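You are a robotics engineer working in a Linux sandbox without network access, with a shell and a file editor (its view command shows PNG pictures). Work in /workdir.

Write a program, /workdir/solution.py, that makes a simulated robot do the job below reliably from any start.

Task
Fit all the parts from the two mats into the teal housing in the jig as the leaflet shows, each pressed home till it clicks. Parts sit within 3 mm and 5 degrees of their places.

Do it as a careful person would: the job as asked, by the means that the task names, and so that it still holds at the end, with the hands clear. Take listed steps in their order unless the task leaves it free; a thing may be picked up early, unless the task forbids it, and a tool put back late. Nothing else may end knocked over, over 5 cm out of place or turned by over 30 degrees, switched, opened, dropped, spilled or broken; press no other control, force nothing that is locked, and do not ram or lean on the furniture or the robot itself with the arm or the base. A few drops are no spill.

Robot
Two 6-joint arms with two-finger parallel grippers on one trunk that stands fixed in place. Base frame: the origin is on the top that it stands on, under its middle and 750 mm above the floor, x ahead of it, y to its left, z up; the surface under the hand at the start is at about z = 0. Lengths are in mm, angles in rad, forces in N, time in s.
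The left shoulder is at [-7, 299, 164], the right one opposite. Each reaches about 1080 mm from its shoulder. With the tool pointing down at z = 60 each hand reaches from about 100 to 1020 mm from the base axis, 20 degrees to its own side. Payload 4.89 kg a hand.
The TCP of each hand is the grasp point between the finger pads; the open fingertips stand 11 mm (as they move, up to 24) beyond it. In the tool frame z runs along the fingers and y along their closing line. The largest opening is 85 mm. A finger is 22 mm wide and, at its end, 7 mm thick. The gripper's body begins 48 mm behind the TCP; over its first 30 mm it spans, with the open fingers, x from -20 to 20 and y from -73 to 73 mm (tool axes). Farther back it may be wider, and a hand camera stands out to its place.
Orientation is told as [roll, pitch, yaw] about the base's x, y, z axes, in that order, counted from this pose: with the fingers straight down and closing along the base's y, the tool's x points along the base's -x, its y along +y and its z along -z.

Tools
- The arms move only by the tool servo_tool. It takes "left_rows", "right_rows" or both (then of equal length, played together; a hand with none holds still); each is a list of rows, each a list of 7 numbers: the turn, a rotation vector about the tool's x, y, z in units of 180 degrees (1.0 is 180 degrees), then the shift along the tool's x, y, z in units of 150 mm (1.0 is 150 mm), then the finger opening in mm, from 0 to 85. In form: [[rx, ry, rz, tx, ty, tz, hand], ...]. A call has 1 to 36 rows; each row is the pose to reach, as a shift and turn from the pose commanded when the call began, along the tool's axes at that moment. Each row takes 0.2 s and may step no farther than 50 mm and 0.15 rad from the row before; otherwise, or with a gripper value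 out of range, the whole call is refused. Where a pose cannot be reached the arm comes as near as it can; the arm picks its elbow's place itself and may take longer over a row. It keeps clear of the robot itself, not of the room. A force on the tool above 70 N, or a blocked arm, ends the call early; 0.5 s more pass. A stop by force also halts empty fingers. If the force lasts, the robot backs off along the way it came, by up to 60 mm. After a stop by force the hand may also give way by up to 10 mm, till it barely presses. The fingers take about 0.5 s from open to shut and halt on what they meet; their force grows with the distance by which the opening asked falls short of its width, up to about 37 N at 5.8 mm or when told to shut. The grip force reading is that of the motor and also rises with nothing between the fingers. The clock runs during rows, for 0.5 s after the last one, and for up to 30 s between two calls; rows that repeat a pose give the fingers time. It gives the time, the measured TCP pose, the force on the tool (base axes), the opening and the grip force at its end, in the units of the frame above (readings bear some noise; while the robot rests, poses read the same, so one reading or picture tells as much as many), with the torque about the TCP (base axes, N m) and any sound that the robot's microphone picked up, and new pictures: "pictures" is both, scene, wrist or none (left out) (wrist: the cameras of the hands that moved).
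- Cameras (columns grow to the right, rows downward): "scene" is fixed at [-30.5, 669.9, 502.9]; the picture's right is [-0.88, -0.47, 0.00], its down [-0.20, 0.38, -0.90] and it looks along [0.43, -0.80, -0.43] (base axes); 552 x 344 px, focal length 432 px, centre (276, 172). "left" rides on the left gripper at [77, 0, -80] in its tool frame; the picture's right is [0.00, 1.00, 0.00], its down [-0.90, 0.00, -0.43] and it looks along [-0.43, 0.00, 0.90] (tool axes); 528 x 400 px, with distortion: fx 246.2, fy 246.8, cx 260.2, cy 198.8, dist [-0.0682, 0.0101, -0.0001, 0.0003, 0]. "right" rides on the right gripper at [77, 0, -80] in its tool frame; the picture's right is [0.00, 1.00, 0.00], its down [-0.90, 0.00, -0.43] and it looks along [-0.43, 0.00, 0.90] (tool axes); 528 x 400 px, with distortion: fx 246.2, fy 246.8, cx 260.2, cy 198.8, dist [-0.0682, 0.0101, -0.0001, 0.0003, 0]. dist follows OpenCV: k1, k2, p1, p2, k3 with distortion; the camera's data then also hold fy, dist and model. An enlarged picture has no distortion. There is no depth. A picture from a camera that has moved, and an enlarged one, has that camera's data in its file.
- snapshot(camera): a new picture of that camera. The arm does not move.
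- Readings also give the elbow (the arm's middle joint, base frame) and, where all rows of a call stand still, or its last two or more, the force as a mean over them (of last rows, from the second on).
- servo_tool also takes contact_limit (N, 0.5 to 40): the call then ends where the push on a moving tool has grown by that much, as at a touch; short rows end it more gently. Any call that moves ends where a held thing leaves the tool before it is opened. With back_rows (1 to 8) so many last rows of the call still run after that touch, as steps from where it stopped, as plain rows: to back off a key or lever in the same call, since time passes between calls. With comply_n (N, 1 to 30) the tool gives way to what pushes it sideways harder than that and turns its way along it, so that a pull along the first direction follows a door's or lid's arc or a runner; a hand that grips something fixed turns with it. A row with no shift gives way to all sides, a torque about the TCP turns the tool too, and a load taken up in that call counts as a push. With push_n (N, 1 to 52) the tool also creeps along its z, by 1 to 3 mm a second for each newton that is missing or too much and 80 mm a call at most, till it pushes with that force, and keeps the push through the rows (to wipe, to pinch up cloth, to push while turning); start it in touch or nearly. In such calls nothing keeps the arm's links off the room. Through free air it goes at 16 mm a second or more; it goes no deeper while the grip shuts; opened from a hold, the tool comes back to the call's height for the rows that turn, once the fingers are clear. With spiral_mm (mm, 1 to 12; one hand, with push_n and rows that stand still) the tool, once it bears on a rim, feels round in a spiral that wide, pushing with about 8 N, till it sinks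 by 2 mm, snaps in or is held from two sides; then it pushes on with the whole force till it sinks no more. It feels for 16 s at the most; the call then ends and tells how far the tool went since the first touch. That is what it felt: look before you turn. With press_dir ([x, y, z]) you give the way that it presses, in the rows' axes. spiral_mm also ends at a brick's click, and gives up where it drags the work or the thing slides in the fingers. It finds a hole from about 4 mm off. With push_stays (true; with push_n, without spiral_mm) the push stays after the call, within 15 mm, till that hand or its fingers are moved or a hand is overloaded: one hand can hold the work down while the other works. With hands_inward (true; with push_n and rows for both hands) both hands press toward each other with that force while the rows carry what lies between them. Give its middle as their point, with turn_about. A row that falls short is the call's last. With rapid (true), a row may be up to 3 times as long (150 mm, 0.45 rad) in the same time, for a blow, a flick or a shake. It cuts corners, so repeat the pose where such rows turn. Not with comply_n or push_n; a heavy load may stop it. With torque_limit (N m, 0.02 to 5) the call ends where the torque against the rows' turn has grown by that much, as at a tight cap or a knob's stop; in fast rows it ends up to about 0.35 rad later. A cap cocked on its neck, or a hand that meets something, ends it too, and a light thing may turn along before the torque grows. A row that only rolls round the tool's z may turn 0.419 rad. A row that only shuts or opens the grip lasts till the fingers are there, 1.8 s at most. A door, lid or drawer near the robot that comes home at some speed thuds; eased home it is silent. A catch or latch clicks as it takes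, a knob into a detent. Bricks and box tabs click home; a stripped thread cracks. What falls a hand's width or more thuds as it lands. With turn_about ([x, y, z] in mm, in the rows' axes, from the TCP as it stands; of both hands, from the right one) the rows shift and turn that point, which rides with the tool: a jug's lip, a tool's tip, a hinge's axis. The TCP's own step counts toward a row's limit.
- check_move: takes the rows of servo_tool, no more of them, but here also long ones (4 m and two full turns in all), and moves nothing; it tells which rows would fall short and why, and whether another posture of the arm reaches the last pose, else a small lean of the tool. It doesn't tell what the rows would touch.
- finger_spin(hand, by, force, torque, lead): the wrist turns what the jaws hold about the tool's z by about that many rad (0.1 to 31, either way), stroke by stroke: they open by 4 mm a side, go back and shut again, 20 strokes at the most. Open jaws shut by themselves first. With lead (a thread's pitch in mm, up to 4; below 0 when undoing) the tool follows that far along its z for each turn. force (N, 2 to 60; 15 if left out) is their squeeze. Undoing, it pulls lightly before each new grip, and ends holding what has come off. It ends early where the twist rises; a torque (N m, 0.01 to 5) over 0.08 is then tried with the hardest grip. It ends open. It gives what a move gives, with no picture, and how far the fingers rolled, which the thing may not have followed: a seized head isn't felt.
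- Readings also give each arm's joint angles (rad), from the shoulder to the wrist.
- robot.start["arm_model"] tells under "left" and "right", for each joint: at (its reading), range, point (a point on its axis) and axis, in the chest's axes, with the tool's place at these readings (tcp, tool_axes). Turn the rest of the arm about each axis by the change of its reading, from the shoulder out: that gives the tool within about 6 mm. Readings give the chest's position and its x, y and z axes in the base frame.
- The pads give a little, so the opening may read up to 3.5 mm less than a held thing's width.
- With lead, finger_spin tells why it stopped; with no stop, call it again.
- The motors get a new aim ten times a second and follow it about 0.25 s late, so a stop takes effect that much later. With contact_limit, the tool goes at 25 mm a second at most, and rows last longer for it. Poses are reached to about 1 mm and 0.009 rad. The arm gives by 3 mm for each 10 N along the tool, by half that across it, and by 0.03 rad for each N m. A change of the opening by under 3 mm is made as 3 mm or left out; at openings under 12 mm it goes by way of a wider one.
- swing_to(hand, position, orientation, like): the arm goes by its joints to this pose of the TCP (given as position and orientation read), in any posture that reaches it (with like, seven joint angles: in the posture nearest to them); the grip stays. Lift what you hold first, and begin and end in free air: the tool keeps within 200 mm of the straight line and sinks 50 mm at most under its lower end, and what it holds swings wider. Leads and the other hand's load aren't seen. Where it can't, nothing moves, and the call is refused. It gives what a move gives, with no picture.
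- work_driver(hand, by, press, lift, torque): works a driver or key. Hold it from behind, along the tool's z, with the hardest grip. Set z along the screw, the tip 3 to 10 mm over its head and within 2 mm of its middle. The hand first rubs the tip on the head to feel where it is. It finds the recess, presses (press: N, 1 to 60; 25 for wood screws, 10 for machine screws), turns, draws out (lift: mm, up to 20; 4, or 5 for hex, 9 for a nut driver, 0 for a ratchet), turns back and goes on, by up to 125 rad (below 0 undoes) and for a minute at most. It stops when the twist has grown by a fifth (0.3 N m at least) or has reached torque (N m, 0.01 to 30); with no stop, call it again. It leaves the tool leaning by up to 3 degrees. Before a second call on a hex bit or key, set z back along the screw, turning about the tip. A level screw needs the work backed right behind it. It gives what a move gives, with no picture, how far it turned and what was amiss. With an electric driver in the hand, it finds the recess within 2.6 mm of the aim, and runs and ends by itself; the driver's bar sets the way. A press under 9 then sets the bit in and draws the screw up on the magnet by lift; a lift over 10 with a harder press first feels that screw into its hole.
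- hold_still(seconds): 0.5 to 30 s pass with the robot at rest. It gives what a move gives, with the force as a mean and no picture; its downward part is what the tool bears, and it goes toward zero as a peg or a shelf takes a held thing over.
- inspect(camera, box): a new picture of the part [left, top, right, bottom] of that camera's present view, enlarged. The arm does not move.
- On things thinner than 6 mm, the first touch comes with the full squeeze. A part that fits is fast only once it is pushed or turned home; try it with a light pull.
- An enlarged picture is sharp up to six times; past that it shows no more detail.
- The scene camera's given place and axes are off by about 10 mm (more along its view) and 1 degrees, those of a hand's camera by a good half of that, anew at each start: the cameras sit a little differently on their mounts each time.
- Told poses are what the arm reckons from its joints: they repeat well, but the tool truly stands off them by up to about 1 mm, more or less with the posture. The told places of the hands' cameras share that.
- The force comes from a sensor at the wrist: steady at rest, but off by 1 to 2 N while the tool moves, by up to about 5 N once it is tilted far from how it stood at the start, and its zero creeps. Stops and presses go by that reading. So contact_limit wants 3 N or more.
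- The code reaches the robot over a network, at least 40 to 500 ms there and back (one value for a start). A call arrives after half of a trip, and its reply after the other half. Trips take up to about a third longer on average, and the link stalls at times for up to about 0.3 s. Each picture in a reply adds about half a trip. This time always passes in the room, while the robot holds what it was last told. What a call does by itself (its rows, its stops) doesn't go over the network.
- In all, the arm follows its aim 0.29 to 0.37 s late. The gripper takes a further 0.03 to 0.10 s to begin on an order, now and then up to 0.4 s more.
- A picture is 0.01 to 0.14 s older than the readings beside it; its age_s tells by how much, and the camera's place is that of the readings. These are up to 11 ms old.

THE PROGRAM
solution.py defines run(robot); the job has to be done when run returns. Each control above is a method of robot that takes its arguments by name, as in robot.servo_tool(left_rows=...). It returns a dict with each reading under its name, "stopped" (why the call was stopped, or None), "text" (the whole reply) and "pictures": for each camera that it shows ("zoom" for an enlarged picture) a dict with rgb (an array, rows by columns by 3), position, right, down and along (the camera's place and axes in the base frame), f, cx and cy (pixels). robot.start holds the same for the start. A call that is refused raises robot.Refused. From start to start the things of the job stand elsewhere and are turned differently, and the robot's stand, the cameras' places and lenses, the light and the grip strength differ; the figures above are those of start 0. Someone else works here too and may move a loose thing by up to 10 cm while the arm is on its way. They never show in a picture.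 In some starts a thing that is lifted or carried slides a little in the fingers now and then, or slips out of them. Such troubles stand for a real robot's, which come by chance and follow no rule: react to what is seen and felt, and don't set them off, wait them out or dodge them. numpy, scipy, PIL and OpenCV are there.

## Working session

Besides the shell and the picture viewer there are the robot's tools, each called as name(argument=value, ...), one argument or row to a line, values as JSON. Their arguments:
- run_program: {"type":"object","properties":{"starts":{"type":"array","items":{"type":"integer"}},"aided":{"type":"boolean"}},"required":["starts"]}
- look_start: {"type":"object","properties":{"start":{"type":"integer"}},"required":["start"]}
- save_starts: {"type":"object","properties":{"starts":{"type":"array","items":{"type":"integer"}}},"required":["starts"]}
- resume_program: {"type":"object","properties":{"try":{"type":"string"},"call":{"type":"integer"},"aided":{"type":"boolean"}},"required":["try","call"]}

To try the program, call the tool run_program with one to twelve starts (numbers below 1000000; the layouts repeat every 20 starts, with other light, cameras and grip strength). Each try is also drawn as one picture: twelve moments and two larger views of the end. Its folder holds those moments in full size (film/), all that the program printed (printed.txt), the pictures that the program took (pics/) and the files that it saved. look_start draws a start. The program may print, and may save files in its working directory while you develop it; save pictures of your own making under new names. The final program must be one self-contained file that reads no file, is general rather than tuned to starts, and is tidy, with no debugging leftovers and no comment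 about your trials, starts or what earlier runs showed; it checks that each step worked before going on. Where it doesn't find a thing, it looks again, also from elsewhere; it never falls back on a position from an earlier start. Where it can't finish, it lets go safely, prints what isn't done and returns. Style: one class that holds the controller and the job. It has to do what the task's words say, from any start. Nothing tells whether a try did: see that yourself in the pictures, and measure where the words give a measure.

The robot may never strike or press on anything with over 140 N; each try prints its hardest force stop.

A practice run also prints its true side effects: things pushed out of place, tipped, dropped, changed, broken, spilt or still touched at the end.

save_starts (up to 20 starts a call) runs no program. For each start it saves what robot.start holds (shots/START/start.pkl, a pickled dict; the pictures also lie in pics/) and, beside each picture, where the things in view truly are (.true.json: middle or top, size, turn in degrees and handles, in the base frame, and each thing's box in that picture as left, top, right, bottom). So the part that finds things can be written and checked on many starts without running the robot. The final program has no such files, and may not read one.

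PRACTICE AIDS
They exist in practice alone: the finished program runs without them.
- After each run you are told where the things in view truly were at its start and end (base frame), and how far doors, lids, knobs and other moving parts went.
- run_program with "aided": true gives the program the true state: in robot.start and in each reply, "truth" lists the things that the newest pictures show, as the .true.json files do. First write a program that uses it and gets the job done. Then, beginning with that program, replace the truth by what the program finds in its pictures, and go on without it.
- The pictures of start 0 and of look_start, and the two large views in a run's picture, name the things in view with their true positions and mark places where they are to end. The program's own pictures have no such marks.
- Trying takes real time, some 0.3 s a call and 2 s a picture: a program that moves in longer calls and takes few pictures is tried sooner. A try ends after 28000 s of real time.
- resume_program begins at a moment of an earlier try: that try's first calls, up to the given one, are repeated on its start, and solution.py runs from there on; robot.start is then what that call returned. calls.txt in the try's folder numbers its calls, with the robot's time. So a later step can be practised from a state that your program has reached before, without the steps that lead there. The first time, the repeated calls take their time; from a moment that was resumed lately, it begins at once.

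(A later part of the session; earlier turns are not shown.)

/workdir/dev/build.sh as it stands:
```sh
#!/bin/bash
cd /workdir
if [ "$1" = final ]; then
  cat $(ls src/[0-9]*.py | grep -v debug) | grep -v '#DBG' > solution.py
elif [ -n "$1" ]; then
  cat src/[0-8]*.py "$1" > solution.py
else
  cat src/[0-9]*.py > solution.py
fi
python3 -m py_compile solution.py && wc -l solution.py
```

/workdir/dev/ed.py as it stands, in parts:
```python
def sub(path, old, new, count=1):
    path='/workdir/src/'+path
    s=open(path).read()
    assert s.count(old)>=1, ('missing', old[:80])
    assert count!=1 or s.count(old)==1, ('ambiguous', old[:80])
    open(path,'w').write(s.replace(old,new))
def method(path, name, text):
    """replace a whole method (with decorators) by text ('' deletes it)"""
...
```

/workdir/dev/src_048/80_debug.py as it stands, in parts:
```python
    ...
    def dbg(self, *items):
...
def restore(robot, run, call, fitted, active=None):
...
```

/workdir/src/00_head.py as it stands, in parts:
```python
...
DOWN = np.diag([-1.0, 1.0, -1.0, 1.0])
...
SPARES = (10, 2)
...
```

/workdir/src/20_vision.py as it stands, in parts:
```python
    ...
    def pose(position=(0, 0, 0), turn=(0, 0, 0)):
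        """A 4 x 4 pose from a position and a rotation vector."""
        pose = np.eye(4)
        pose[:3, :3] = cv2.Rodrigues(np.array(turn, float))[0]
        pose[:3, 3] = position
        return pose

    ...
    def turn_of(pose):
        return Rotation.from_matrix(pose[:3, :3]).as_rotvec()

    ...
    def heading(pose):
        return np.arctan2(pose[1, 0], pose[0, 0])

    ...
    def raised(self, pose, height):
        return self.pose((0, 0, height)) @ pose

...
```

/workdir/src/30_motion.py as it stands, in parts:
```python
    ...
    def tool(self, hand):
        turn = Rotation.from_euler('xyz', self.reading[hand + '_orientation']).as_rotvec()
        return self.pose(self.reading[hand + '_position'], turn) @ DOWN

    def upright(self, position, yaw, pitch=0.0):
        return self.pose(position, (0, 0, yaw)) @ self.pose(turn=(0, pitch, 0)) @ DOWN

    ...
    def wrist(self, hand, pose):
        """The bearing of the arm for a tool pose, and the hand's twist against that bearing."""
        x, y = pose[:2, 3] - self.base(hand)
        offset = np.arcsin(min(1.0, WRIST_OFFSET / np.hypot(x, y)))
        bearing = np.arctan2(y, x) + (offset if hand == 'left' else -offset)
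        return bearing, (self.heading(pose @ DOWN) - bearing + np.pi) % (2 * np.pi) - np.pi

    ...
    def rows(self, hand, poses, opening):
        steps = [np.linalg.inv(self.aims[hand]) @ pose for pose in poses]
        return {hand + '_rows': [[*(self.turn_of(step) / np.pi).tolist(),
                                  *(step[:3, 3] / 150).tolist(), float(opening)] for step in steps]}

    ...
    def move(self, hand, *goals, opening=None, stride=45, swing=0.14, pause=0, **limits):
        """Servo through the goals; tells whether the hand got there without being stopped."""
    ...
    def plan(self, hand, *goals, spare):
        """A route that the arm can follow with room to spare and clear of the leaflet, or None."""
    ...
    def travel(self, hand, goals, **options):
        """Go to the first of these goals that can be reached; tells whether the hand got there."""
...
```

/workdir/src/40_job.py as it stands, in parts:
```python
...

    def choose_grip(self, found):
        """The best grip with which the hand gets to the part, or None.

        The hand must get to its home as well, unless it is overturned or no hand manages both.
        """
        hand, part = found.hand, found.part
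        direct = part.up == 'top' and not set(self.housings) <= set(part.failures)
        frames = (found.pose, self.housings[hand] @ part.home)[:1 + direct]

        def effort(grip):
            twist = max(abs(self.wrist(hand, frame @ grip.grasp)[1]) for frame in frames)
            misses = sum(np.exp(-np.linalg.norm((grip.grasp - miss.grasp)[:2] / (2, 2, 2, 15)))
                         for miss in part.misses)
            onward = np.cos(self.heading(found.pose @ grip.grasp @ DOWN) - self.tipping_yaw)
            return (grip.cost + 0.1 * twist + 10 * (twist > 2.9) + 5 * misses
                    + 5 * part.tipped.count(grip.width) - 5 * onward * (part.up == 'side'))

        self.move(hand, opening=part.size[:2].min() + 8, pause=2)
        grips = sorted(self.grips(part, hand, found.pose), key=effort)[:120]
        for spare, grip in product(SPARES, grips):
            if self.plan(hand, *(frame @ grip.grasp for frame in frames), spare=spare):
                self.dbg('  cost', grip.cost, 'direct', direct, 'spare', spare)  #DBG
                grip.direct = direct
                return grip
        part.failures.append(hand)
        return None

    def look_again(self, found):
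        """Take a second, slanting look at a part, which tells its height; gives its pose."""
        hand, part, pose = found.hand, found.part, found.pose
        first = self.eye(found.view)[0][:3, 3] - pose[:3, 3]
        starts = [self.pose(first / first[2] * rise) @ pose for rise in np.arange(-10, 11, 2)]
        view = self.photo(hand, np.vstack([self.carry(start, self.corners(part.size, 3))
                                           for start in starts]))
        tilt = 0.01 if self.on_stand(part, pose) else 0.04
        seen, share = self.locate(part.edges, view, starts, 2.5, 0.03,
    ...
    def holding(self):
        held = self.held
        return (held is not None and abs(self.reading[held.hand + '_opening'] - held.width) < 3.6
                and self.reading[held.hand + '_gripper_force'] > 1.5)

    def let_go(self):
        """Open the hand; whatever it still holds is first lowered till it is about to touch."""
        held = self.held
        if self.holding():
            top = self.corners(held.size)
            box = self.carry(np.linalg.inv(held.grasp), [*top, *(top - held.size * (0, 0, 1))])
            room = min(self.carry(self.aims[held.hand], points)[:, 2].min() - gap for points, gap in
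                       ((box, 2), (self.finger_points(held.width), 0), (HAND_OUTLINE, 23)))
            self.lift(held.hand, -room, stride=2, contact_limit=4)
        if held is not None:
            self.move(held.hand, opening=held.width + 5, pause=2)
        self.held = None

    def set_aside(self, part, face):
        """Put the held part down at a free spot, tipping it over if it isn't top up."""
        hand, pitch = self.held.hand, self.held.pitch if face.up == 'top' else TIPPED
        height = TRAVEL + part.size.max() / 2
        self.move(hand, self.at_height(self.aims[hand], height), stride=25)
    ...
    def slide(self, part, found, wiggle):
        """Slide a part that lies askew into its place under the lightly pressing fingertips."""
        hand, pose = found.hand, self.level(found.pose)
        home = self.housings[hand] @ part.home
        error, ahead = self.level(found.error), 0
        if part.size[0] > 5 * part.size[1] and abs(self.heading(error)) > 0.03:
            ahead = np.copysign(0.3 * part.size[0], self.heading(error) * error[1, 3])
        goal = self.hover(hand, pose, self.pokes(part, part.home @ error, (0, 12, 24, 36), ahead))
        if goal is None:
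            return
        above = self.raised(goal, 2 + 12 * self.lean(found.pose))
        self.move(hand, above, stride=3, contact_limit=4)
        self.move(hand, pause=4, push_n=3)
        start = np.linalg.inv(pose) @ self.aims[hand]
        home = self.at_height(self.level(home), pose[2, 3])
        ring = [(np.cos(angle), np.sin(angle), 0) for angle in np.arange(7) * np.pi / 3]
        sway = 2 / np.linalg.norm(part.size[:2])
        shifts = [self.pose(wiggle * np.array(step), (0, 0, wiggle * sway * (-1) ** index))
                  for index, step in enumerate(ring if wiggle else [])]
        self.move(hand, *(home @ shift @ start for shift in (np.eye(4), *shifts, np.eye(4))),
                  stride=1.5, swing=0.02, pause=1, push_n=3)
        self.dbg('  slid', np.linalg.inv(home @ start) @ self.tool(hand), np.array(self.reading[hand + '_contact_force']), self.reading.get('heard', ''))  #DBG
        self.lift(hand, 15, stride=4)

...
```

```bash
cd /workdir; grep -h RESULT runs/050_*/log.txt | awk '{print $NF}' | sort | uniq -c; python3 dev/drops.py 050; grep -h marks runs/050_*/log.txt | awk '{print $2}' | sort | tr '\n' ' '
```

```text
      7 False
     38 True
## uns/050_start0
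## uns/050_start1
  selfie camera  @152,-173c375 |P.31 L.83#84 BACK A.88 z0.1 w11 b4.7 g10.8/24 AS32 |P.83 L1 TOP A.92 z0.1 w11 b4.6 g11.3/24 |P.70 L.98 TOP A.92 z0.4 w11 b4.8 g10.8/24 |P.69 L1 TOP A.94 z0.8 w11 b4.5 g10.8/25 |P.70 L.98 TOP A.94 z0.4 w11 b4.8 g11.3/28 |P.69 L.98 TOP A.94 z1.1 w11 b4.7 g10.8/24 |P.70 L1 TOP A.92 z0.5 w11 b4.9 g11.3/24
## ns/050_start10
  long cover  @161,-177c647 |P.45 L.90#114 BACK A.88 z0.5 w62 b3.5 g61.6/7 AS32 |P.47 L.49 L.39 L.36 L.41 L.56 |P.57 L.60 L.61 L.51 L.57 L.59 L.51 L.46 L.53 L.76 L.86 BACK |P.68 L.56 L.55 L.59 L.53 L.61 L.50 L.54 |P |P |P |P |P |P |P |P |P |P |P |P
## ns/050_start11
## uns/050_start2
  shield can  @154,170c271 |P.41 L.83#59 SIDE A.39 |P.39 L.89 |P.57 L.61 L.77 L.77 L.61 L.50 L.61 L.77 L.84 L.57 |P |P |P |P |P |P |P |P |P |P |P
## uns/050_start3
## uns/050_start4
  shield can  @154,0c262 |P.47 L.96#59 BACK A.96 z1.4 w12 b3.7 g12.0/18 AS31 |P.36 L1 SIDE A.00 z0.5 w12 b14.6 g12.0/21 AS32 |P.48 L.96 BACK A.00 z-0.1 w20 b2.8 g19.9/21 AS32 |P.36 L1 SIDE A.00 z-1.5 w20 b8.1 g19.9/21 AS32 |P.47 L.96 BACK A.00 z1.6 w12 b-27.9 |P.47 L1 BACK A.00 z-0.3 w12 b2.7 g12.0/21 AS32 |P.36 L1 SIDE A.00 z0.4 w12 b14.8 g12.0/16 AS31
## uns/050_start5
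  card reader  @160,-37c384 |P.34 L1#76 BACK A.93 z-0.2 w17 b2.9 g16.8/15 AS32 |P.23 L.88 SIDE A.19 |P.25 L.89 SIDE A.93 z-0.6 w17 b12.7 g16.8/19 AS32 |P.33 L1 BACK A.00 z0.1 w16 b3.3 g16.0/20 AS32 |P.24 L.94 SIDE A.83 z0.8 w16 b12.5 g16.0/16 AS32 |P.32 L1 BACK A.87 z1.2 w17 b-0.5 g12.5/0 |P.32 L.97 BACK A.00 z0.5 w17 b3.4 g16.8/15 AS32
## uns/050_start6
## uns/050_start7
  buzzer  @153,106c312 |P.66 L.98#75 TOP A.96 z0.1 w10 b4.2 g9.9/14 |P.68 L1 TOP A.96 z-0.5 w10 b4.0 g9.9/14 |P.67 L.96 TOP A.96 z-0.4 w10 b4.4 g9.9/14 |P.67 L.94 TOP A.96 z-0.3 w10 b4.4 g9.9/14 |P.68 L.94 TOP A.87 z-0.0 w10 b4.2 g9.9/14 |P.70 L1 TOP A.00 z-0.7 w10 b4.0 g9.9/14 |P.70 L.96 TOP A.89 z0.1 w10 b4.2 g9.9/14
## uns/050_start8
  card reader  @152,129c403 |P.24 L.94#76 SIDE A.83 z-0.9 w16 b12.6 g16.8/19 AS33 |P.32 L1 BACK A.00 z-0.6 w16 b-5.0 |P.31 L.97 BACK A.70 z-0.0 w17 b6.2 g17.2/14 AS32 |P.33 L.97 BACK A.00 z-0.3 w17 b-42.4 |P.31 L.90 BACK A.00 z0.2 w17 b-41.1 |P.32 L.93 BACK A.93 z0.9 w16 b3.7 g15.9/14 AS31 |P.26 L.69 L1 SIDE A.88 z0.1 w16 b12.1 g15.9/15 AS32
## uns/050_start9
0.19 0.19 0.19 0.25 0.25 0.28 0.28 0.30 0.31 0.32 0.34 0.34 0.35 0.35 0.38 0.38 0.38 0.38 0.39 0.39 0.40 0.40 0.40 0.41 0.41 0.42 0.42 0.42 0.42 0.42 0.42 0.44 0.44 0.45 0.49 0.56 0.61 0.64 0.64 0.64 0.77 0.87 0.89 0.95 0.98 1.00 1.00 1.00 
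```

```bash
cd /workdir; grep -A400 '== buzzer' runs/050_start7/log.txt | sed -n '12,60p' | cut -c1-200; echo; grep -A400 '== selfie' runs/050_start1/log.txt | sed -n '25,75p' | cut -c1-200
```

```text
  grip 9.90 13.80 [0.3, -1.1, -0.7] c305
  aside [147.3  70.7  32.5] 80.31 65.95 c311
  DROP [153.2 106.5  58.7] c312
  peaks buzzer 0.66(106,20,25) 0.41(114,22,51) 0.33(103,26,51) 0.33(104,15,51) 0.33(214,-21,51)
  bare 0.60(105,19)[10.  16.   4.6] 0.49(104,23)[10.   4.6 16. ] 0.41(106,22)[16.   4.6 10. ]
  look #75 c325 0.98 [104.64  18.83   3.8 ] deg[-1.8 -0.9 99.4]
  found top
  cost 2.10 direct True spare 10
  again #76 c332 0.96 [104.25  18.71   4.01] deg[-0.7 -1.  99.4]
  support 0.05 -0.39 0.49 0.00
  grasp [ 0.    0.   20.22] deg[ 0.  0. 90.] 10.00
   settle 2 [-0.37  0.16  0.07]
  bite 4.23 False -0.10
  grip 9.90 14.90 [0.4, -1.1, -0.2] c338
  peaks buzzer 0.68(103,18,25) 0.37(31,40,51) 0.37(113,19,25) 0.36(101,23,51) 0.35(102,12,51)
  bare 0.65(104,18)[10.  16.   4.6] 0.51(101,19)[10.   4.6 16. ] 0.46(45,-22)[10.   4.6 16. ] 0.42(104,15)[16.   4.6 10. ]
  look #81 c358 1.00 [104.56  18.42   4.06] deg[ -2.3   0.9 100. ]
  found top
  cost 2.10 direct True spare 10
  again #82 c365 0.96 [104.57  18.2    4.11] deg[ -0.8  -1.4 100.1]
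  support -0.46 0.11 0.48 0.00
  grasp [ 0.    0.   20.22] deg[ 0.  0. 90.] 10.00
   settle 0 [ 0.35 -0.12  0.27]
  bite 4.03 False 0.30
  grip 9.90 14.30 [0.5, -0.8, 0.5] c369
  peaks buzzer 0.67(104,17,25) 0.39(112,19,51) 0.37(37,-27,51) 0.37(31,33,51) 0.37(31,41,51)
  bare 0.64(104,18)[10.  16.   4.6] 0.49(102,19)[10.   4.6 16. ] 0.48(44,-20)[10.   4.6 16. ] 0.47(43,-21)[16.   4.6 10. ]
  look #87 c389 0.96 [104.74  18.14   4.14] deg[-2.4  2.2 99. ]
  found top
  cost 2.10 direct True spare 10
  again #88 c396 0.96 [103.61  17.93   2.24] deg[-0.8 -0.8 99.1]
  support -0.40 0.06 0.47 0.00
  grasp [ 0.    0.   20.22] deg[ 0.  0. 90.] 10.00
   settle 2 [ 0.06 -0.38 -0.05]
  bite 4.37 False -0.50
  grip 9.90 14.50 [0.6, -1.5, -0.3] c402
  peaks buzzer 0.67(104,17,25) 0.39(112,19,51) 0.38(31,32,51) 0.37(102,12,51) 0.37(32,40,51)
  bare 0.64(104,18)[10.  16.   4.6] 0.51(102,19)[10.   4.6 16. ] 0.45(106,12)[16.   4.6 10. ] 0.44(45,-18)[10.   4.6 16. ]
  look #93 c422 0.94 [104.76  17.96   4.22] deg[-1.6 -0.1 99. ]
  found top
  cost 2.10 direct True spare 10
  again #94 c429 0.96 [103.65  17.55   2.33] deg[-0.5 -0.7 99. ]
  support -0.32 -0.03 0.47 0.00
  grasp [ 0.    0.   20.22] deg[ 0.  0. 90.] 10.00
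    ! c431 stopped in row 12 (left hand): the force on the tool changed by as much as  {}
  bite 4.40 True 0.70
  grip 9.90 14.20 [0.9, 0.1, 3.2] c433
  peaks buzzer 0.68(104,17,25) 0.38(113,18,25) 0.35(101,22,51) 0.34(40,-23,25) 0.34(102,11,51)
  bare 0.66(104,17)[10.  16.   4.6] 0.50(101,18)[10.   4.6 16. ] 0.45(45,-19)[10.   4.6 16. ] 0.43(43,-20)[16.   4.6 10. ]

    ! off c406 [ 36.95 -47.83  12.55] deg[ 0.  -0.1  0. ] [181.7 107.2  90.1]
  aside [127.4 103.6  32.1] 42.30 65.83 c411
  peaks selfie camera 0.83(86,67,25) 0.51(91,69,51) 0.38(90,63,51) 0.34(87,72,51) 0.34(83,62,51)
  bare 0.65(86,65)[11. 11.  5.] 0.54(86,65)[11.  5. 11.] 0.43(90,69)[11.  5. 11.]
  look #90 c425 1.00 [85.64 65.34  4.85] deg[ -7.1 -12.1 132.5]
  found top
  cost 10.85 direct True spare 10
  again #91 c431 0.92 [85.42 65.56  4.95] deg[ -1.1  -1.1 132.3]
  support 0.09 0.29 0.84 0.00
  grasp [-0.   -6.   20.26] deg[ 0.  0. 90.] 11.00
   settle 2 [-0.46  0.05 -0.28]
  bite 4.62 False 0.50
  grip 11.30 24.90 [-0.7, -0.8, 0.5] c437
  peaks selfie camera 0.70(84,66,25) 0.35(89,65,25) 0.34(90,70,51) 0.30(84,72,51) 0.28(85,60,51)
  bare 0.60(85,66)[11. 11.  5.]
  look #96 c453 0.98 [85.43 66.47  4.69] deg[ -8.6 -12.2 132.2]
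  found top
  cost 11.69 direct True spare 10
  again #97 c459 0.92 [85.   66.57  4.76] deg[ -0.4   0.6 132.1]
  support 0.43 -0.06 0.72 0.00
  grasp [ 0.    2.34 20.88] deg[ 6.7 -6.7 89.8] 11.00
   settle 0 [-0.05 -0.04  0.23]
  bite 4.76 False 0.60
  grip 10.80 24.60 [-0.9, -0.4, 3.6] c463
  peaks selfie camera 0.69(84,66,25) 0.34(17,-17,51) 0.33(6,32,51) 0.33(43,-17,51) 0.33(31,-17,51)
  bare 0.57(85,66)[11. 11.  5.]
  look #102 c479 1.00 [85.16 67.12  4.9 ] deg[ -7.3 -13.2 131.9]
  found top
  cost 10.91 direct True spare 10
  again #103 c485 0.94 [84.36 66.55  2.97] deg[ -0.5  -0.7 131.8]
  support 0.81 -0.43 0.83 0.00
  grasp [-0.   -6.   20.26] deg[ 0.  0. 90.] 11.00
   settle 0 [-0.07 -0.01 -0.21]
  bite 4.54 False 1.10
  grip 10.80 25.40 [-0.5, -1.1, 0.8] c489
  peaks selfie camera 0.70(84,67,25) 0.35(88,65,25) 0.33(88,71,51) 0.31(81,63,51) 0.29(81,72,51)
  bare 0.60(84,67)[11. 11.  5.]
  look #108 c505 0.98 [84.46 67.57  4.71] deg[ -9.9 -11.8 131.9]
  found top
  cost 11.75 direct True spare 10
  again #109 c511 0.94 [84.24 67.45  4.82] deg[ -0.9  -0.8 131.8]
  support 0.38 -0.01 0.71 0.00
  grasp [ 0.    2.34 20.88] deg[ 6.7 -6.7 89.8] 11.00
   settle 0 [0.25 0.09 0.15]
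  bite 4.81 False 1.20
  grip 11.30 28.10 [-0.5, -1.1, 1.4] c515
  peaks selfie camera 0.69(83,67,25) 0.34(88,65,25) 0.33(16,-17,51) 0.33(31,-17,51) 0.33(41,-16,51)
  bare
  look #114 c531 0.98 [84.49 67.57  4.73] deg[ -9.3 -11.9 131.5]
  found top
  cost 11.72 direct True spare 10
```

```bash
cd /workdir; for s in "4 shield" "5 card" "8 card"; do set -- $s; echo "#### $s"; grep -A400 "== $2" runs/050_start$1/log.txt | sed -n '1,/RESULT/p' | grep -E 'again|grasp|aside|found|cost|!|bite' | cut -c1-130 | tail -n +6 | head -48; done
```

```text
#### 4 shield
  found back
  cost 1.45 direct False spare 10
  again #60 c276 0.96 [137.19 -49.77   1.32] deg[ -0.9  -7.4 -12. ]
  grasp [ 8.66 -0.   19.48] deg[ 53.2  -0.  172. ] 12.00
    ! c278 stopped in row 23 (right hand): the force on the tool changed by as much as {}
  bite 3.73 True -1.10
  aside [147.2 -36.5  31.5] 77.40 65.81 c286
  found side
  cost 2.64 direct False spare 10
  again #66 c333 1.00 [141.7  -63.92  20.05] deg[  0.6  -1.3 -10.9]
  grasp [0.   8.66 9.28] deg[-26.9 -26.9 -87. ] 12.00
  bite 14.60 False -0.80
  aside [146.8 -36.8  32.1] 77.34 66.00 c343
  found back
  cost 5.60 direct False spare 10
  again #72 c362 1.00 [142.48 -57.62   2.56] deg[-0.  -0.1 77.2]
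  grasp [-0.   -8.54 19.31] deg[ 26.9 -26.9  87. ] 20.00
    ! c364 stopped in row 14 (right hand): the force on the tool changed by as much as {}
  bite 2.82 True -0.50
  aside [146.1 -36.4  32.2] 77.31 65.95 c372
  found side
  cost 2.80 direct False spare 10
  again #78 c419 1.00 [140.94 -62.36  10.39] deg[ -5.2   0.5 -12.5]
  grasp [ 0.    8.54 14.71] deg[-26.9 -26.9 -87. ] 20.00
  bite 8.12 False 21.50
  aside [147.4 -36.7  32.5] 77.17 65.89 c445
  found back
  cost 7.05 direct False spare 10
  again #84 c478 1.00 [141.85 -56.53   7.31] deg[ -0.2  11.2 -13.6]
  grasp [-5.08  0.   20.51] deg[  0.  -25.8   0. ] 12.00
    ! off c480 [-14.79   0.12 -30.98] deg[ 0.1  0.4 -0.1] [139.1 -56.   58. ]
  bite -27.85 True 0.30
  found back
  cost 10.37 direct False spare 10
  again #90 c495 1.00 [142.19 -56.92   1.72] deg[ -0.1   1.9 -12.4]
  grasp [ 8.66 -0.   19.48] deg[ 53.2  -0.  172. ] 12.00
    ! c497 stopped in row 13 (right hand): the force on the tool changed by as much as {}
  bite 2.68 True -0.80
  aside [147.2 -36.   32.8] 77.33 65.84 c505
  found side
  cost 2.64 direct False spare 10
  again #96 c552 1.00 [141.8  -63.99  19.89] deg[  1.3   0.3 -13.8]
  grasp [0.   8.66 9.28] deg[-26.9 -26.9 -87. ] 12.00
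  bite 14.80 False -0.50
  aside [146.9 -36.5  31.8] 36.98 65.80 c566
#### 5 card
  found back
  cost 90.18 direct False spare 10
  again #77 c400 0.93 [146.01 -83.87   1.13] deg[  0.2   2.9 -14. ]
  grasp [ 3.63 -0.   22.76] deg[ 53.2  -0.  172. ] 17.00
    ! c402 stopped in row 12 (right hand): the force on the tool changed by as much as {}
  bite 2.85 True 1.80
  aside [151.5 -71.5  32.2] 74.89 65.86 c410
  found side
  cost 2.72 direct False spare 10
  again #83 c457 0.19 [142.12 -96.1   42.97] deg[  0.   -0.1 -12.7]
  found side
  cost 2.74 direct False spare 10
  again #89 c517 0.93 [145.46 -95.99  15.12] deg[  0.1   0.6 -15.7]
  grasp [ 0.    8.59 11.98] deg[-26.9 -26.9 -87. ] 17.00
    ! c519 stopped in row 12 (right hand): the force on the tool changed by as much as {}
  bite 12.71 True 0.60
  aside [151.  -72.4  32.1] 34.95 65.81 c531
  found back
  cost 77.49 direct False spare 10
  again #95 c558 1.00 [134.55 -82.12   1.53] deg[ 0.6  0.1 35.3]
  grasp [-0.   -3.65 22.78] deg[ 26.9 -26.9  87. ] 16.00
    ! c560 stopped in row 12 (right hand): the force on the tool changed by as much as {}
  bite 3.27 True 0.30
  aside [151.3 -72.2  32.9] 75.37 65.96 c568
  found side
  cost 2.72 direct False spare 10
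  again #101 c615 0.83 [145.9  -95.94  18.  ] deg[  0.1   0.5 -15.4]
  grasp [ 0.   8.6 11.3] deg[-26.9 -26.9 -87. ] 16.00
  bite 12.49 False 0.00
  aside [151.7 -72.   32.2] 35.09 66.00 c629
  found back
  cost 76.83 direct False spare 10
  again #107 c644 0.87 [135.77 -86.72   1.9 ] deg[  5.7   8.  -53.5]
  grasp [-10.24   0.    18.25] deg[  0.  -34.4   0. ] 17.00
  bite -0.45 True -0.70
  found back
  cost 5.14 direct False spare 10
  again #113 c674 1.00 [133.89 -83.72   2.19] deg[  0.1   0.2 -54.7]
  grasp [ 3.63 -0.   22.76] deg[ 53.2  -0.  172. ] 17.00
    ! c676 stopped in row 12 (right hand): the force on the tool changed by as much as {}
  bite 3.38 True 1.50
  aside [151.1 -72.3  32.1] 75.28 65.95 c684
#### 8 card
  found side
  cost 2.72 direct False spare 10
  again #77 c421 0.83 [142.13  72.1   15.92] deg[-0.  -0.  -8.4]
  grasp [-0.  -8.6 11.3] deg[ 26.9 -26.9  87. ] 16.00
  bite 12.61 False 1.00
  aside [ 166.5 -127.1   33.2] -78.89 65.97 c431
  found back
  cost 91.68 direct False spare 10
  again #83 c458 1.00 [ 163.08 -106.97    2.52] deg[ -0.1  -0.1 -78.8]
  grasp [-0.   -0.35 25.04] deg[ 26.9 -26.9  87. ] 16.00
  bite -5 False 0.00
  found back
  cost 2.10 direct False spare 10
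  again #89 c477 0.70 [ 162.52 -106.22    4.62] deg[ 15.8  16.9 -76.6]
  grasp [-10.24   0.    18.25] deg[  0.  -34.4   0. ] 17.00
    ! c479 stopped in row 24 (right hand): the force on the tool changed by as much as {}
  bite 6.19 True 0.80
  aside [146.6  92.7  32.3] 80.37 65.81 c487
  found back
  cost 9.18 direct False spare 10
  again #95 c506 1.00 [141.29  62.46   2.88] deg[-0.1 -0.1 82.4]
  grasp [11.89 -0.   17.12] deg[ 53.2  -0.  172. ] 17.00
    ! off c508 [-31.28   0.28 -41.15] deg[-0.8  6.3  0.2] [142.8  71.7  71.2]
  bite -42.38 True 0.30
  found back
  cost 11.67 direct False spare 10
  again #101 c523 1.00 [141.16  62.4    3.2 ] deg[-0.1 -0.1 82.4]
  grasp [11.89 -0.   17.12] deg[ 53.2  -0.  172. ] 17.00
    ! off c525 [-30.99   0.29 -40.92] deg[-1.1  6.5  0.2] [142.7  71.7  70.1]
  bite -41.14 True -1.00
  found back
  cost 49.81 direct False spare 10
  again #107 c540 0.93 [141.86  62.59   3.46] deg[-0.3  0.1 82. ]
  grasp [ 0.    6.95 20.53] deg[-26.9 -26.9 -87. ] 16.00
    ! c542 stopped in row 14 (left hand): the force on the tool changed by as much as  {}
  bite 3.68 True 1.30
  aside [ 167.1 -126.8   31.8] -78.62 66.01 c550
  found side
  cost 2.72 direct False spare 10
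  again #114 c572 0.88 [ 162.92 -102.41   15.95] deg[ 1.2  0.4 11.2]
  grasp [ 0.   8.6 11.3] deg[-26.9 -26.9 -87. ] 16.00
  bite 12.12 False 0.20
  aside [146.6  92.9  32.4] 80.48 65.82 c584
```

```bash
cd /workdir; sed -n 324,352p runs/050_start7/calls.txt; cat > dev/e11.py <<'EOF'

class Probe(Counted):
    def check_move(self, **kw):
        r = self.real.check_move(**kw)
        print('CHECK', len(list(kw.values())[0]), r['text'][:500].replace('\n', ' | '))
        return r


def run(robot):
    self, parts = restore(robot, '050_start7', 339, 0)
    self.robot = Probe(robot, self.robot.start, 339)
    part, hand = parts['buzzer'], 'left'
    print(self.tool(hand).round(2), self.reading['left_joint angles'])
    home = self.housings[hand] @ part.home
    grasp = self.upright((0, 0, 20.2), np.pi / 2)
    goal = self.raised(home, 11) @ grasp
    print(self.wrist(hand, self.aims[hand]), self.wrist(hand, goal))
    for spare in (10, 2):
        print(self.plan(hand, goal, spare=spare) is not None)
    for shift in ((0, 0, 30), (30, 0, 0), (60, 0, 0), (120, 0, 60)):
        self.robot.check_move(**self.rows(hand, [self.pose(shift) @ self.aims[hand]], 5.5))
EOF
dev/build.sh dev/e11.py
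```

```text
324 614.2 s servo_tool
325 614.3 s inspect
326 619.3 s servo_tool
327 620.5 s check_move
328 620.6 s check_move
329 620.7 s check_move
330 620.8 s check_move
331 626.1 s servo_tool
332 626.2 s inspect
333 627.4 s servo_tool
334 630.5 s servo_tool
335 631.7 s servo_tool
336 632.8 s servo_tool
337 633.9 s servo_tool
338 635.4 s servo_tool
339 637.6 s servo_tool
340 637.7 s check_move
341 637.8 s check_move
342 637.9 s check_move
343 637.9 s check_move
344 638.0 s check_move
345 638.1 s check_move
346 638.2 s check_move
347 638.3 s check_move
348 642.1 s servo_tool
349 643.5 s servo_tool
350 643.6 s check_move
351 649.1 s servo_tool
352 649.3 s inspect
1460 solution.py
```

resume_program(
  try="050_start7",
  call=339,
)

```text
start 7: the program ran to its end; ended at 668 s after 8 calls; force stops 0; side effects: nh motor is still touched; picture: runs/051_start7/film.png
truly, at the start (base frame, mm): main camera middle [397.0, 161.0, 15.0], turned -93.0 degrees; wide-angle camera middle [401.0, 215.0, 14.0], turned -93.0 degrees; earpiece speaker middle [404.0, 267.0, 14.0], turned -93.0 degrees; selfie camera middle [407.0, 315.0, 14.0], turned -93.0 degrees; headphone socket middle [329.0, 322.0, 14.0], turned -93.0 degrees; mainboard middle [347.0, -153.0, 13.0], turned -99.0 degrees; battery pack middle [310.0, 177.0, 14.0], turned -93.0 degrees; side key module middle [257.0, -172.0, 13.0], turned -99.0 degrees; aerial module middle [250.0, -219.0, 13.0], turned -99.0 degrees; buzzer motor middle [217.0, 228.0, 13.0], turned -93.0 degrees; loudspeaker middle [214.0, 173.0, 14.0], turned -93.0 degrees; charging board middle [159.0, -125.0, 14.0], turned -99.0 degrees; card reader middle [337.0, -220.0, 12.0], turned -99.0 degrees; shield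 can middle [329.0, -274.0, 12.0], turned -99.0 degrees; charging coil middle [325.0, 260.0, 12.0], turned -93.0 degrees; link board middle [254.0, -123.0, 12.0], turned -99.0 degrees
truly, at the end (base frame, mm): main camera middle [375.0, 54.0, 15.0], turned -90.0 degrees; wide-angle camera middle [401.0, 215.0, 14.0], turned -93.0 degrees; earpiece speaker middle [404.0, 267.0, 14.0], turned -93.0 degrees; selfie camera middle [407.0, 315.0, 14.0], turned -93.0 degrees; headphone socket middle [329.0, 322.0, 14.0], turned -93.0 degrees; mainboard middle [347.0, -153.0, 13.0], turned -99.0 degrees; battery pack middle [310.0, 177.0, 14.0], turned -93.0 degrees; loudspeaker middle [214.0, 173.0, 14.0], turned -93.0 degrees; charging board middle [159.0, -125.0, 14.0], turned -99.0 degrees; charging coil middle [325.0, 260.0, 12.0], turned -93.0 degrees; link board middle [254.0, -123.0, 12.0], turned -99.0 degrees; short cover plate middle [153.0, -207.0, 12.0], turned -99.0 degrees; long cover plate middle [222.0, 306.0, 12.0], turned -93.0 degrees; teal housing middle [308.0, 30.0, 15.0], turned -90.0 degrees; parts mat middle [247.0, -203.0, 6.0], turned -99.0 degrees; parts mat middle [310.0, 239.0, 6.0], turned -93.0 degrees
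[[  0.99   0.16   0.   104.2 ]
 [  0.16  -0.99  -0.    18.3 ]
 [ -0.     0.    -1.    55.8 ]
 [  0.     0.     0.     1.  ]] [1.121, 0.042, 0.0, 2.367, 2.412, 1.569, -1.857]
(np.float64(-1.1206017807168966), np.float64(-1.858398219283103)) (np.float64(-0.7483788883558278), np.float64(2.3170678050386684))
CHECK 5 left hand would fall short: row 3, 4, 5 (row 3: joint 6 at its end (1 is at the shoulder); short by 15.0 mm and 1.902 rad; another posture of the arm reaches the last pose)
CHECK 7 left hand would fall short: row 4, 5, 6, 7 (row 4: joint 6 at its end (1 is at the shoulder); short by 18.0 mm and 2.112 rad; another posture of the arm reaches the last pose)
False
CHECK 5 left hand would fall short: row 3, 4, 5 (row 3: joint 6 at its end (1 is at the shoulder); short by 15.0 mm and 1.902 rad; another posture of the arm reaches the last pose)
CHECK 7 left hand would fall short: row 4, 5, 6, 7 (row 4: joint 6 at its end (1 is at the shoulder); short by 18.0 mm and 2.112 rad; another posture of the arm reaches the last pose)
False
CHECK 1 every row is in reach
CHECK 1 every row is in reach
CHECK 1 every row is in reach
CHECK 1 every row is in reach
```

```bash
cd /workdir; python3 - <<'EOF'
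exec(open('dev/ed.py').read())
method('30_motion.py','rows','''
    def rows(self, hand, poses, opening):
        """Servo rows for these poses, with turns that run on smoothly past half a turn."""
        rows, last = [], np.zeros(3)
        for pose in poses:
            step = np.linalg.inv(self.aims[hand]) @ pose
            turn = self.turn_of(step) / np.pi
            if np.linalg.norm(turn - last) > 1:
                turn -= 2 * turn / np.linalg.norm(turn)
            rows.append([*turn.tolist(), *(step[:3, 3] / 150).tolist(), float(opening)])
            last = turn
        return {hand + '_rows': rows}
''')
EOF
cat > dev/e11.py <<'EOF'

class Probe(Counted):
    def check_move(self, **kw):
        r = self.real.check_move(**kw)
        print('CHECK', np.array(list(kw.values())[0])[:, 2].round(2), r['text'][:500].replace('\n', ' | '))
        return r


def run(robot):
    self, parts = restore(robot, '050_start7', 339, 0)
    self.robot = Probe(robot, self.robot.start, 339)
    part, hand = parts['buzzer'], 'left'
    self.openings[hand] = 5.5
    home = self.housings[hand] @ part.home
    grasp = self.upright((0, 0, 20.2), np.pi / 2)
    goal = self.raised(home, 11) @ grasp
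    start = self.aims[hand]
    for g in (goal, start, goal):
        t = self.reading['clock']
        print(self.travel(hand, [g], stride=25), self.reading['left_joint angles'], self.reading['stopped'], self.reading['clock'] - t, self.reading['left_opening'])
        print((np.linalg.inv(g) @ self.tool(hand)).round(2))
    # tilted
    for yaw, pitch in ((-2.9, -0.6), (1.5, 0.9), (-2.9, 0.5)):
        g = self.upright((250, 60, 120), yaw, pitch)
        print(self.wrist(hand, self.aims[hand]), self.wrist(hand, g))
        print(self.travel(hand, [g], stride=25), self.reading['left_joint angles'], self.reading['stopped'])
EOF
dev/build.sh dev/e11.py
```

```text
1472 solution.py
```

resume_program(
  try="050_start7",
  call=339,
)

```text
start 7: the program ran to its end; ended at 720 s after 15 calls; force stops 0; side effects: nh motor is still touched; picture: runs/052_start7/film.png
truly, at the start (base frame, mm): main camera middle [397.0, 161.0, 15.0], turned -93.0 degrees; wide-angle camera middle [401.0, 215.0, 14.0], turned -93.0 degrees; earpiece speaker middle [404.0, 267.0, 14.0], turned -93.0 degrees; selfie camera middle [407.0, 315.0, 14.0], turned -93.0 degrees; headphone socket middle [329.0, 322.0, 14.0], turned -93.0 degrees; mainboard middle [347.0, -153.0, 13.0], turned -99.0 degrees; battery pack middle [310.0, 177.0, 14.0], turned -93.0 degrees; side key module middle [257.0, -172.0, 13.0], turned -99.0 degrees; aerial module middle [250.0, -219.0, 13.0], turned -99.0 degrees; buzzer motor middle [217.0, 228.0, 13.0], turned -93.0 degrees; loudspeaker middle [214.0, 173.0, 14.0], turned -93.0 degrees; charging board middle [159.0, -125.0, 14.0], turned -99.0 degrees; card reader middle [337.0, -220.0, 12.0], turned -99.0 degrees; shield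 can middle [329.0, -274.0, 12.0], turned -99.0 degrees; charging coil middle [325.0, 260.0, 12.0], turned -93.0 degrees; link board middle [254.0, -123.0, 12.0], turned -99.0 degrees
truly, at the end (base frame, mm): main camera middle [375.0, 54.0, 15.0], turned -90.0 degrees; wide-angle camera middle [401.0, 215.0, 14.0], turned -93.0 degrees; earpiece speaker middle [404.0, 267.0, 14.0], turned -93.0 degrees; selfie camera middle [407.0, 315.0, 14.0], turned -93.0 degrees; headphone socket middle [329.0, 322.0, 14.0], turned -93.0 degrees; mainboard middle [347.0, -153.0, 13.0], turned -99.0 degrees; battery pack middle [310.0, 177.0, 14.0], turned -93.0 degrees; side key module middle [257.0, -172.0, 13.0], turned -99.0 degrees; buzzer motor middle [261.0, 62.0, 102.0], turned 14.0 degrees; loudspeaker middle [214.0, 173.0, 14.0], turned -93.0 degrees; charging board middle [159.0, -125.0, 14.0], turned -99.0 degrees; charging coil middle [325.0, 260.0, 12.0], turned -93.0 degrees; link board middle [254.0, -123.0, 12.0], turned -99.0 degrees; short cover plate middle [153.0, -207.0, 12.0], turned -99.0 degrees; long cover plate middle [222.0, 306.0, 12.0], turned -93.0 degrees; teal housing middle [308.0, 30.0, 15.0], turned -90.0 degrees
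CHECK [-0.36 -0.72 -1.09 -1.45 -1.45] every row is in reach
True [0.752, 0.087, 0.0, 2.349, 2.433, 1.574, 2.321] None 37.799999999999955 9.9
[[ 1.    0.   -0.   -0.88]
 [-0.    1.   -0.   -0.16]
 [ 0.    0.    1.    0.19]
 [ 0.    0.    0.    1.  ]]
CHECK [-0.    0.36  0.72  1.09  1.45  1.45] every row is in reach
True [1.122, 0.042, 0.0, 2.367, 2.412, 1.571, -1.854] None 7.800000000000068 9.9
[[ 1.    0.    0.    0.28]
 [-0.    1.    0.   -0.46]
 [-0.   -0.    1.    0.1 ]
 [ 0.    0.    0.    1.  ]]
CHECK [-0.36 -0.72 -1.09 -1.45 -1.45] every row is in reach
True [0.754, 0.087, 0.0, 2.347, 2.433, 1.576, 2.323] None 7.7999999999999545 9.9
[[ 1.   -0.   -0.   -0.18]
 [ 0.    1.   -0.    0.24]
 [ 0.    0.    1.   -0.31]
 [ 0.    0.    0.    1.  ]]
(np.float64(-0.7483955661272362), np.float64(2.316745479844112)) (np.float64(-0.7471282671341255), np.float64(-2.1528717328658744))
CHECK [-0.    0.28  0.57  0.84  1.1   1.3 ] every row is in reach
True [0.496, 0.068, 0.0, 2.108, 1.709, 1.182, -2.498] None
(np.float64(-0.7468070064700835), np.float64(-2.152992496619918)) (np.float64(-0.7471282671341255), np.float64(2.2471282671341255))
CHECK [-0.26 -0.52 -0.77 -0.99 -1.14] every row is in reach
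True [0.173, -0.23, 0.0, 2.751, 2.646, 0.681, 1.733] None
(np.float64(-0.7471282671341254), np.float64(2.247330055281161)) (np.float64(-0.7471282671341255), np.float64(-2.1528717328658744))
CHECK [0.29 0.58 0.84 1.04 1.05] every row is in reach
True [1.028, -0.021, 0.0, 2.36, 2.499, 2.046, -1.908] None
```

```bash
cd /workdir; python3 - <<'EOF'
exec(open('dev/ed.py').read())
method('30_motion.py','rows','''
    def rows(self, hand, poses, opening):
        """Servo rows for these poses, with turns that run on smoothly past half a turn."""
        rows, turn = [], np.zeros(3)
        for pose in poses:
            step = np.linalg.inv(self.aims[hand]) @ pose
            short = self.turn_of(step) / np.pi
            axis = short / max(np.linalg.norm(short), 1e-9)
            turn = short + 2 * axis * round((turn - short) @ axis / 2)
            rows.append([*turn.tolist(), *(step[:3, 3] / 150).tolist(), float(opening)])
        return {hand + '_rows': rows}
''')
method('40_job.py','choose_grip','''
    def choose_grip(self, found):
        """The best grip with which the hand gets to the part, or None.

        Until both hands have failed, the hand must get a part that is top up to its home as
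        well, and must roll one that stands on edge onward rather than back.
        """
        hand, part = found.hand, found.part
        choosy = not set(self.housings) <= set(part.failures)
        direct = choosy and part.up == 'top'
        frames = (found.pose, self.housings[hand] @ part.home)[:1 + direct]

        def onward(grip):
            yaw = self.heading(found.pose @ grip.grasp @ DOWN)
            return np.cos(yaw - self.tipping_yaw) * (part.up == 'side')

        def effort(grip):
            twist = max(abs(self.wrist(hand, frame @ grip.grasp)[1]) for frame in frames)
            misses = sum(np.exp(-np.linalg.norm((grip.grasp - miss.grasp)[:2] / (2, 2, 2, 15)))
                         for miss in part.misses)
            return (grip.cost + 0.1 * twist + 10 * (twist > 2.9) + 5 * misses
                    + 5 * part.tipped.count(grip.width) - 5 * onward(grip))

        self.move(hand, opening=part.size[:2].min() + 8, pause=2)
        grips = sorted((grip for grip in self.grips(part, hand, found.pose)
                        if onward(grip) > -0.5 or not choosy), key=effort)[:120]
        for spare, grip in product(SPARES, grips):
            if self.plan(hand, *(frame @ grip.grasp for frame in frames), spare=spare):
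                self.dbg('  cost', grip.cost, 'direct', direct, 'spare', spare, 'onward', onward(grip))  #DBG
                grip.direct = direct
                return grip
        self.dbg('  nogrip', hand)  #DBG
        part.failures.append(hand)
        return None
''')
sub('40_job.py', """            self.held = None
        self.let_go()
        part.last_seen = self.tool(hand)[:3, 3]
""", """            self.held = None
        elif self.holding():
            part.failures.append(hand)
        self.let_go()
        part.last_seen = self.tool(hand)[:3, 3]
""")
s=open('dev/e7.py').read().replace('range(7)','range(12)'); open('dev/e7.py','w').write(s)
EOF
for s in "10 long" "2 shield"; do set -- $s; echo "#### $s"; grep -A400 "== $2" runs/050_start$1/log.txt | sed -n '1,/RESULT/p' | cut -c1-170 | tail -n +10 | head -42; done
```

```text
#### 10 long
  aside [ 134.1 -152.6   32.9] -42.51 65.95 c646
  DROP [ 161.4 -177.3   58.7] c647
  peaks long cover 0.45(132,-153,0) 0.37(140,-142,51) 0.35(125,-147,51) 0.34(127,-161,51) 0.33(138,-158,51)
  bare 0.51(134,-153)[20.7 62.   1.2]
  look #114 c660 0.90 [ 134.65 -154.13    1.64] deg[  1.2   2.8 -34. ]
  marks 0.45
  found back
  cost 30.60 direct False spare 10
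  again #115 c681 0.88 [ 134.48 -153.98    1.89] deg[ -0.6   0.8 -34. ]
  support 0.51 -0.43 0.26 0.00
  grasp [-2.42  0.   14.99] deg[  0.  -25.8   0. ] 62.00
    ! c683 stopped in row 16 (right hand): the force on the tool changed by as much as {}
  bite 3.55 True 0.40
  grip 61.60 7.00 [-1.3, 1.1, -0.5] c685
  aside [154.4 -92.7  32.4] 74.04 65.84 c691
  peaks long cover 0.47(226,-135,51) 0.45(225,-105,51) 0.45(215,-105,25) 0.44(149,-112,51) 0.44(215,-145,25)
  bare
  look #120 c701 0.49 [ 228.27 -136.6     7.76] deg[-3.4 56.9 -8.6]
  look #121 c704 0.39 [ 222.93 -108.27   20.61] deg[ 9.4 51.6  9.4]
  look #122 c707 0.36 [213.16 -98.32  20.48] deg[  75.    -3.5 -162.9]
  look #123 c710 0.41 [ 147.08 -112.08   -0.31] deg[-68.9 -43.3 -85.5]
  look #124 c713 0.56 [ 221.56 -134.65   22.13] deg[-4.5 52.  -3.1]
  peaks long cover 0.57(267,-111,0) 0.55(274,-112,0) 0.54(270,-124,0) 0.53(260,-112,0) 0.53(269,-116,0)
  bare 0.49(0,-33)[20.7 62.   1.2] 0.45(276,-124)[20.7 62.   1.2] 0.43(296,-124)[20.7 62.   1.2]
  look #129 c722 0.60 [ 274.49 -113.74    0.3 ] deg[  0.1   0.8 180. ]
  look #130 c725 0.61 [ 279.37 -114.02    0.27] deg[ -0.3   0.4 179.9]
  look #131 c728 0.51 [ 268.48 -109.36    2.1 ] deg[ -0.9   0.6 179.3]
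  look #132 c731 0.57 [ 269.11 -108.48    7.11] deg[-7.8  0.6  0.3]
  look #133 c734 0.59 [ 270.1  -111.99   -2.  ] deg[  -0.5   11.2 -179.5]
  look #134 c737 0.51 [ 267.84 -120.42    4.94] deg[ 11.1  -0.2 179.4]
  look #135 c740 0.46 [ 269.51 -109.47    1.99] deg[ 6.5 -1.4 -0.6]
  look #136 c743 0.53 [ 270.44 -112.93   -1.1 ] deg[  -1.1    8.7 -179. ]
  look #137 c782 0.76 [ 273.62 -113.78    1.72] deg[-0.5 12.8 -0.1]
  look #138 c785 0.86 [ 278.35 -113.89    1.18] deg[0.2 1.4 0.1]
  marks 0.56
  found back
  peaks long cover 0.68(271,-111,51) 0.68(271,-123,51) 0.64(276,-112,51) 0.64(265,-111,51) 0.62(283,-150,51)
  bare
  look #143 c799 0.56 [ 272.9  -114.18    4.15] deg[  70.2    1.9 -165.5]
  look #144 c802 0.55 [ 271.84 -113.24   11.88] deg[  76.9   -5.7 -161.1]
  look #145 c805 0.59 [ 271.29 -111.59    7.6 ] deg[ 2.4 52.1  1.5]
  look #146 c808 0.53 [ 275.63 -110.21    0.49] deg[-2.7 26.5 -1.7]
#### 2 shield
  aside [127.7 144.8  33.3] 43.49 65.72 c270
  DROP [154.3 170.6  59.3] c271
  peaks shield can 0.41(117,129,51) 0.35(196,116,51) 0.32(196,104,51) 0.31(112,126,51) 0.31(120,136,51)
  bare 0.54(115,127)[20.   2.8 12. ]
  look #59 c284 0.83 [113.15 127.8   27.99] deg[  2.3  -0.9 -63.5]
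  found side
  cost 2.80 direct False spare 10
  again #60 c289 0.39 [111.57 129.63  38.05] deg[ -0.   -0.2 -65.2]
  peaks shield can 0.39(116,128,51) 0.32(111,126,51) 0.32(190,113,51) 0.31(121,125,51) 0.30(126,122,51)
  bare 0.51(115,127)[20.   2.8 12. ]
  look #65 c298 0.89 [115.43 127.74  12.  ] deg[  0.3   0.2 -62.4]
  peaks shield can 0.57(258,6,0) 0.49(-37,13,0) 0.48(253,-8,0) 0.48(258,-1,0) 0.47(235,129,0)
  bare
  look #70 c307 0.61 [257.56   5.1   -1.53] deg[-0.1 -1.3 89.9]
  look #71 c310 0.77 [260.54   4.76   1.5 ] deg[-1.  -3.9 90.3]
  look #72 c313 0.77 [253.51   8.76   2.49] deg[-2.9  5.4 91. ]
  look #73 c352 0.61 [255.34  -7.88   4.55] deg[   0.     0.3 -179.9]
  look #74 c355 0.50 [259.6   -8.02   1.33] deg[  0.1  -0.2 179.9]
  look #75 c358 0.61 [257.84   5.3    0.62] deg[11.8 -9.2 90.7]
  look #76 c361 0.77 [262.17   5.05   1.4 ] deg[ 4.5  3.6 90.3]
  look #77 c364 0.84 [255.12   8.5    5.71] deg[-0.9  5.3 90.7]
  look #78 c367 0.57 [234.79 129.32  12.08] deg[ 0.1  0.  99.5]
  peaks shield can
  bare
  peaks shield can
  bare
  peaks shield can
  bare
  peaks shield can
  bare
  peaks shield can
  bare
  peaks shield can
  bare
  peaks shield can
  bare
  peaks shield can
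  bare
  peaks shield can
  bare
  peaks shield can
  bare
```

```bash
cd /workdir; dev/build.sh final; awk 'length>100' solution.py; dev/build.sh dev/e7.py
```

```text
1352 solution.py
1496 solution.py
```

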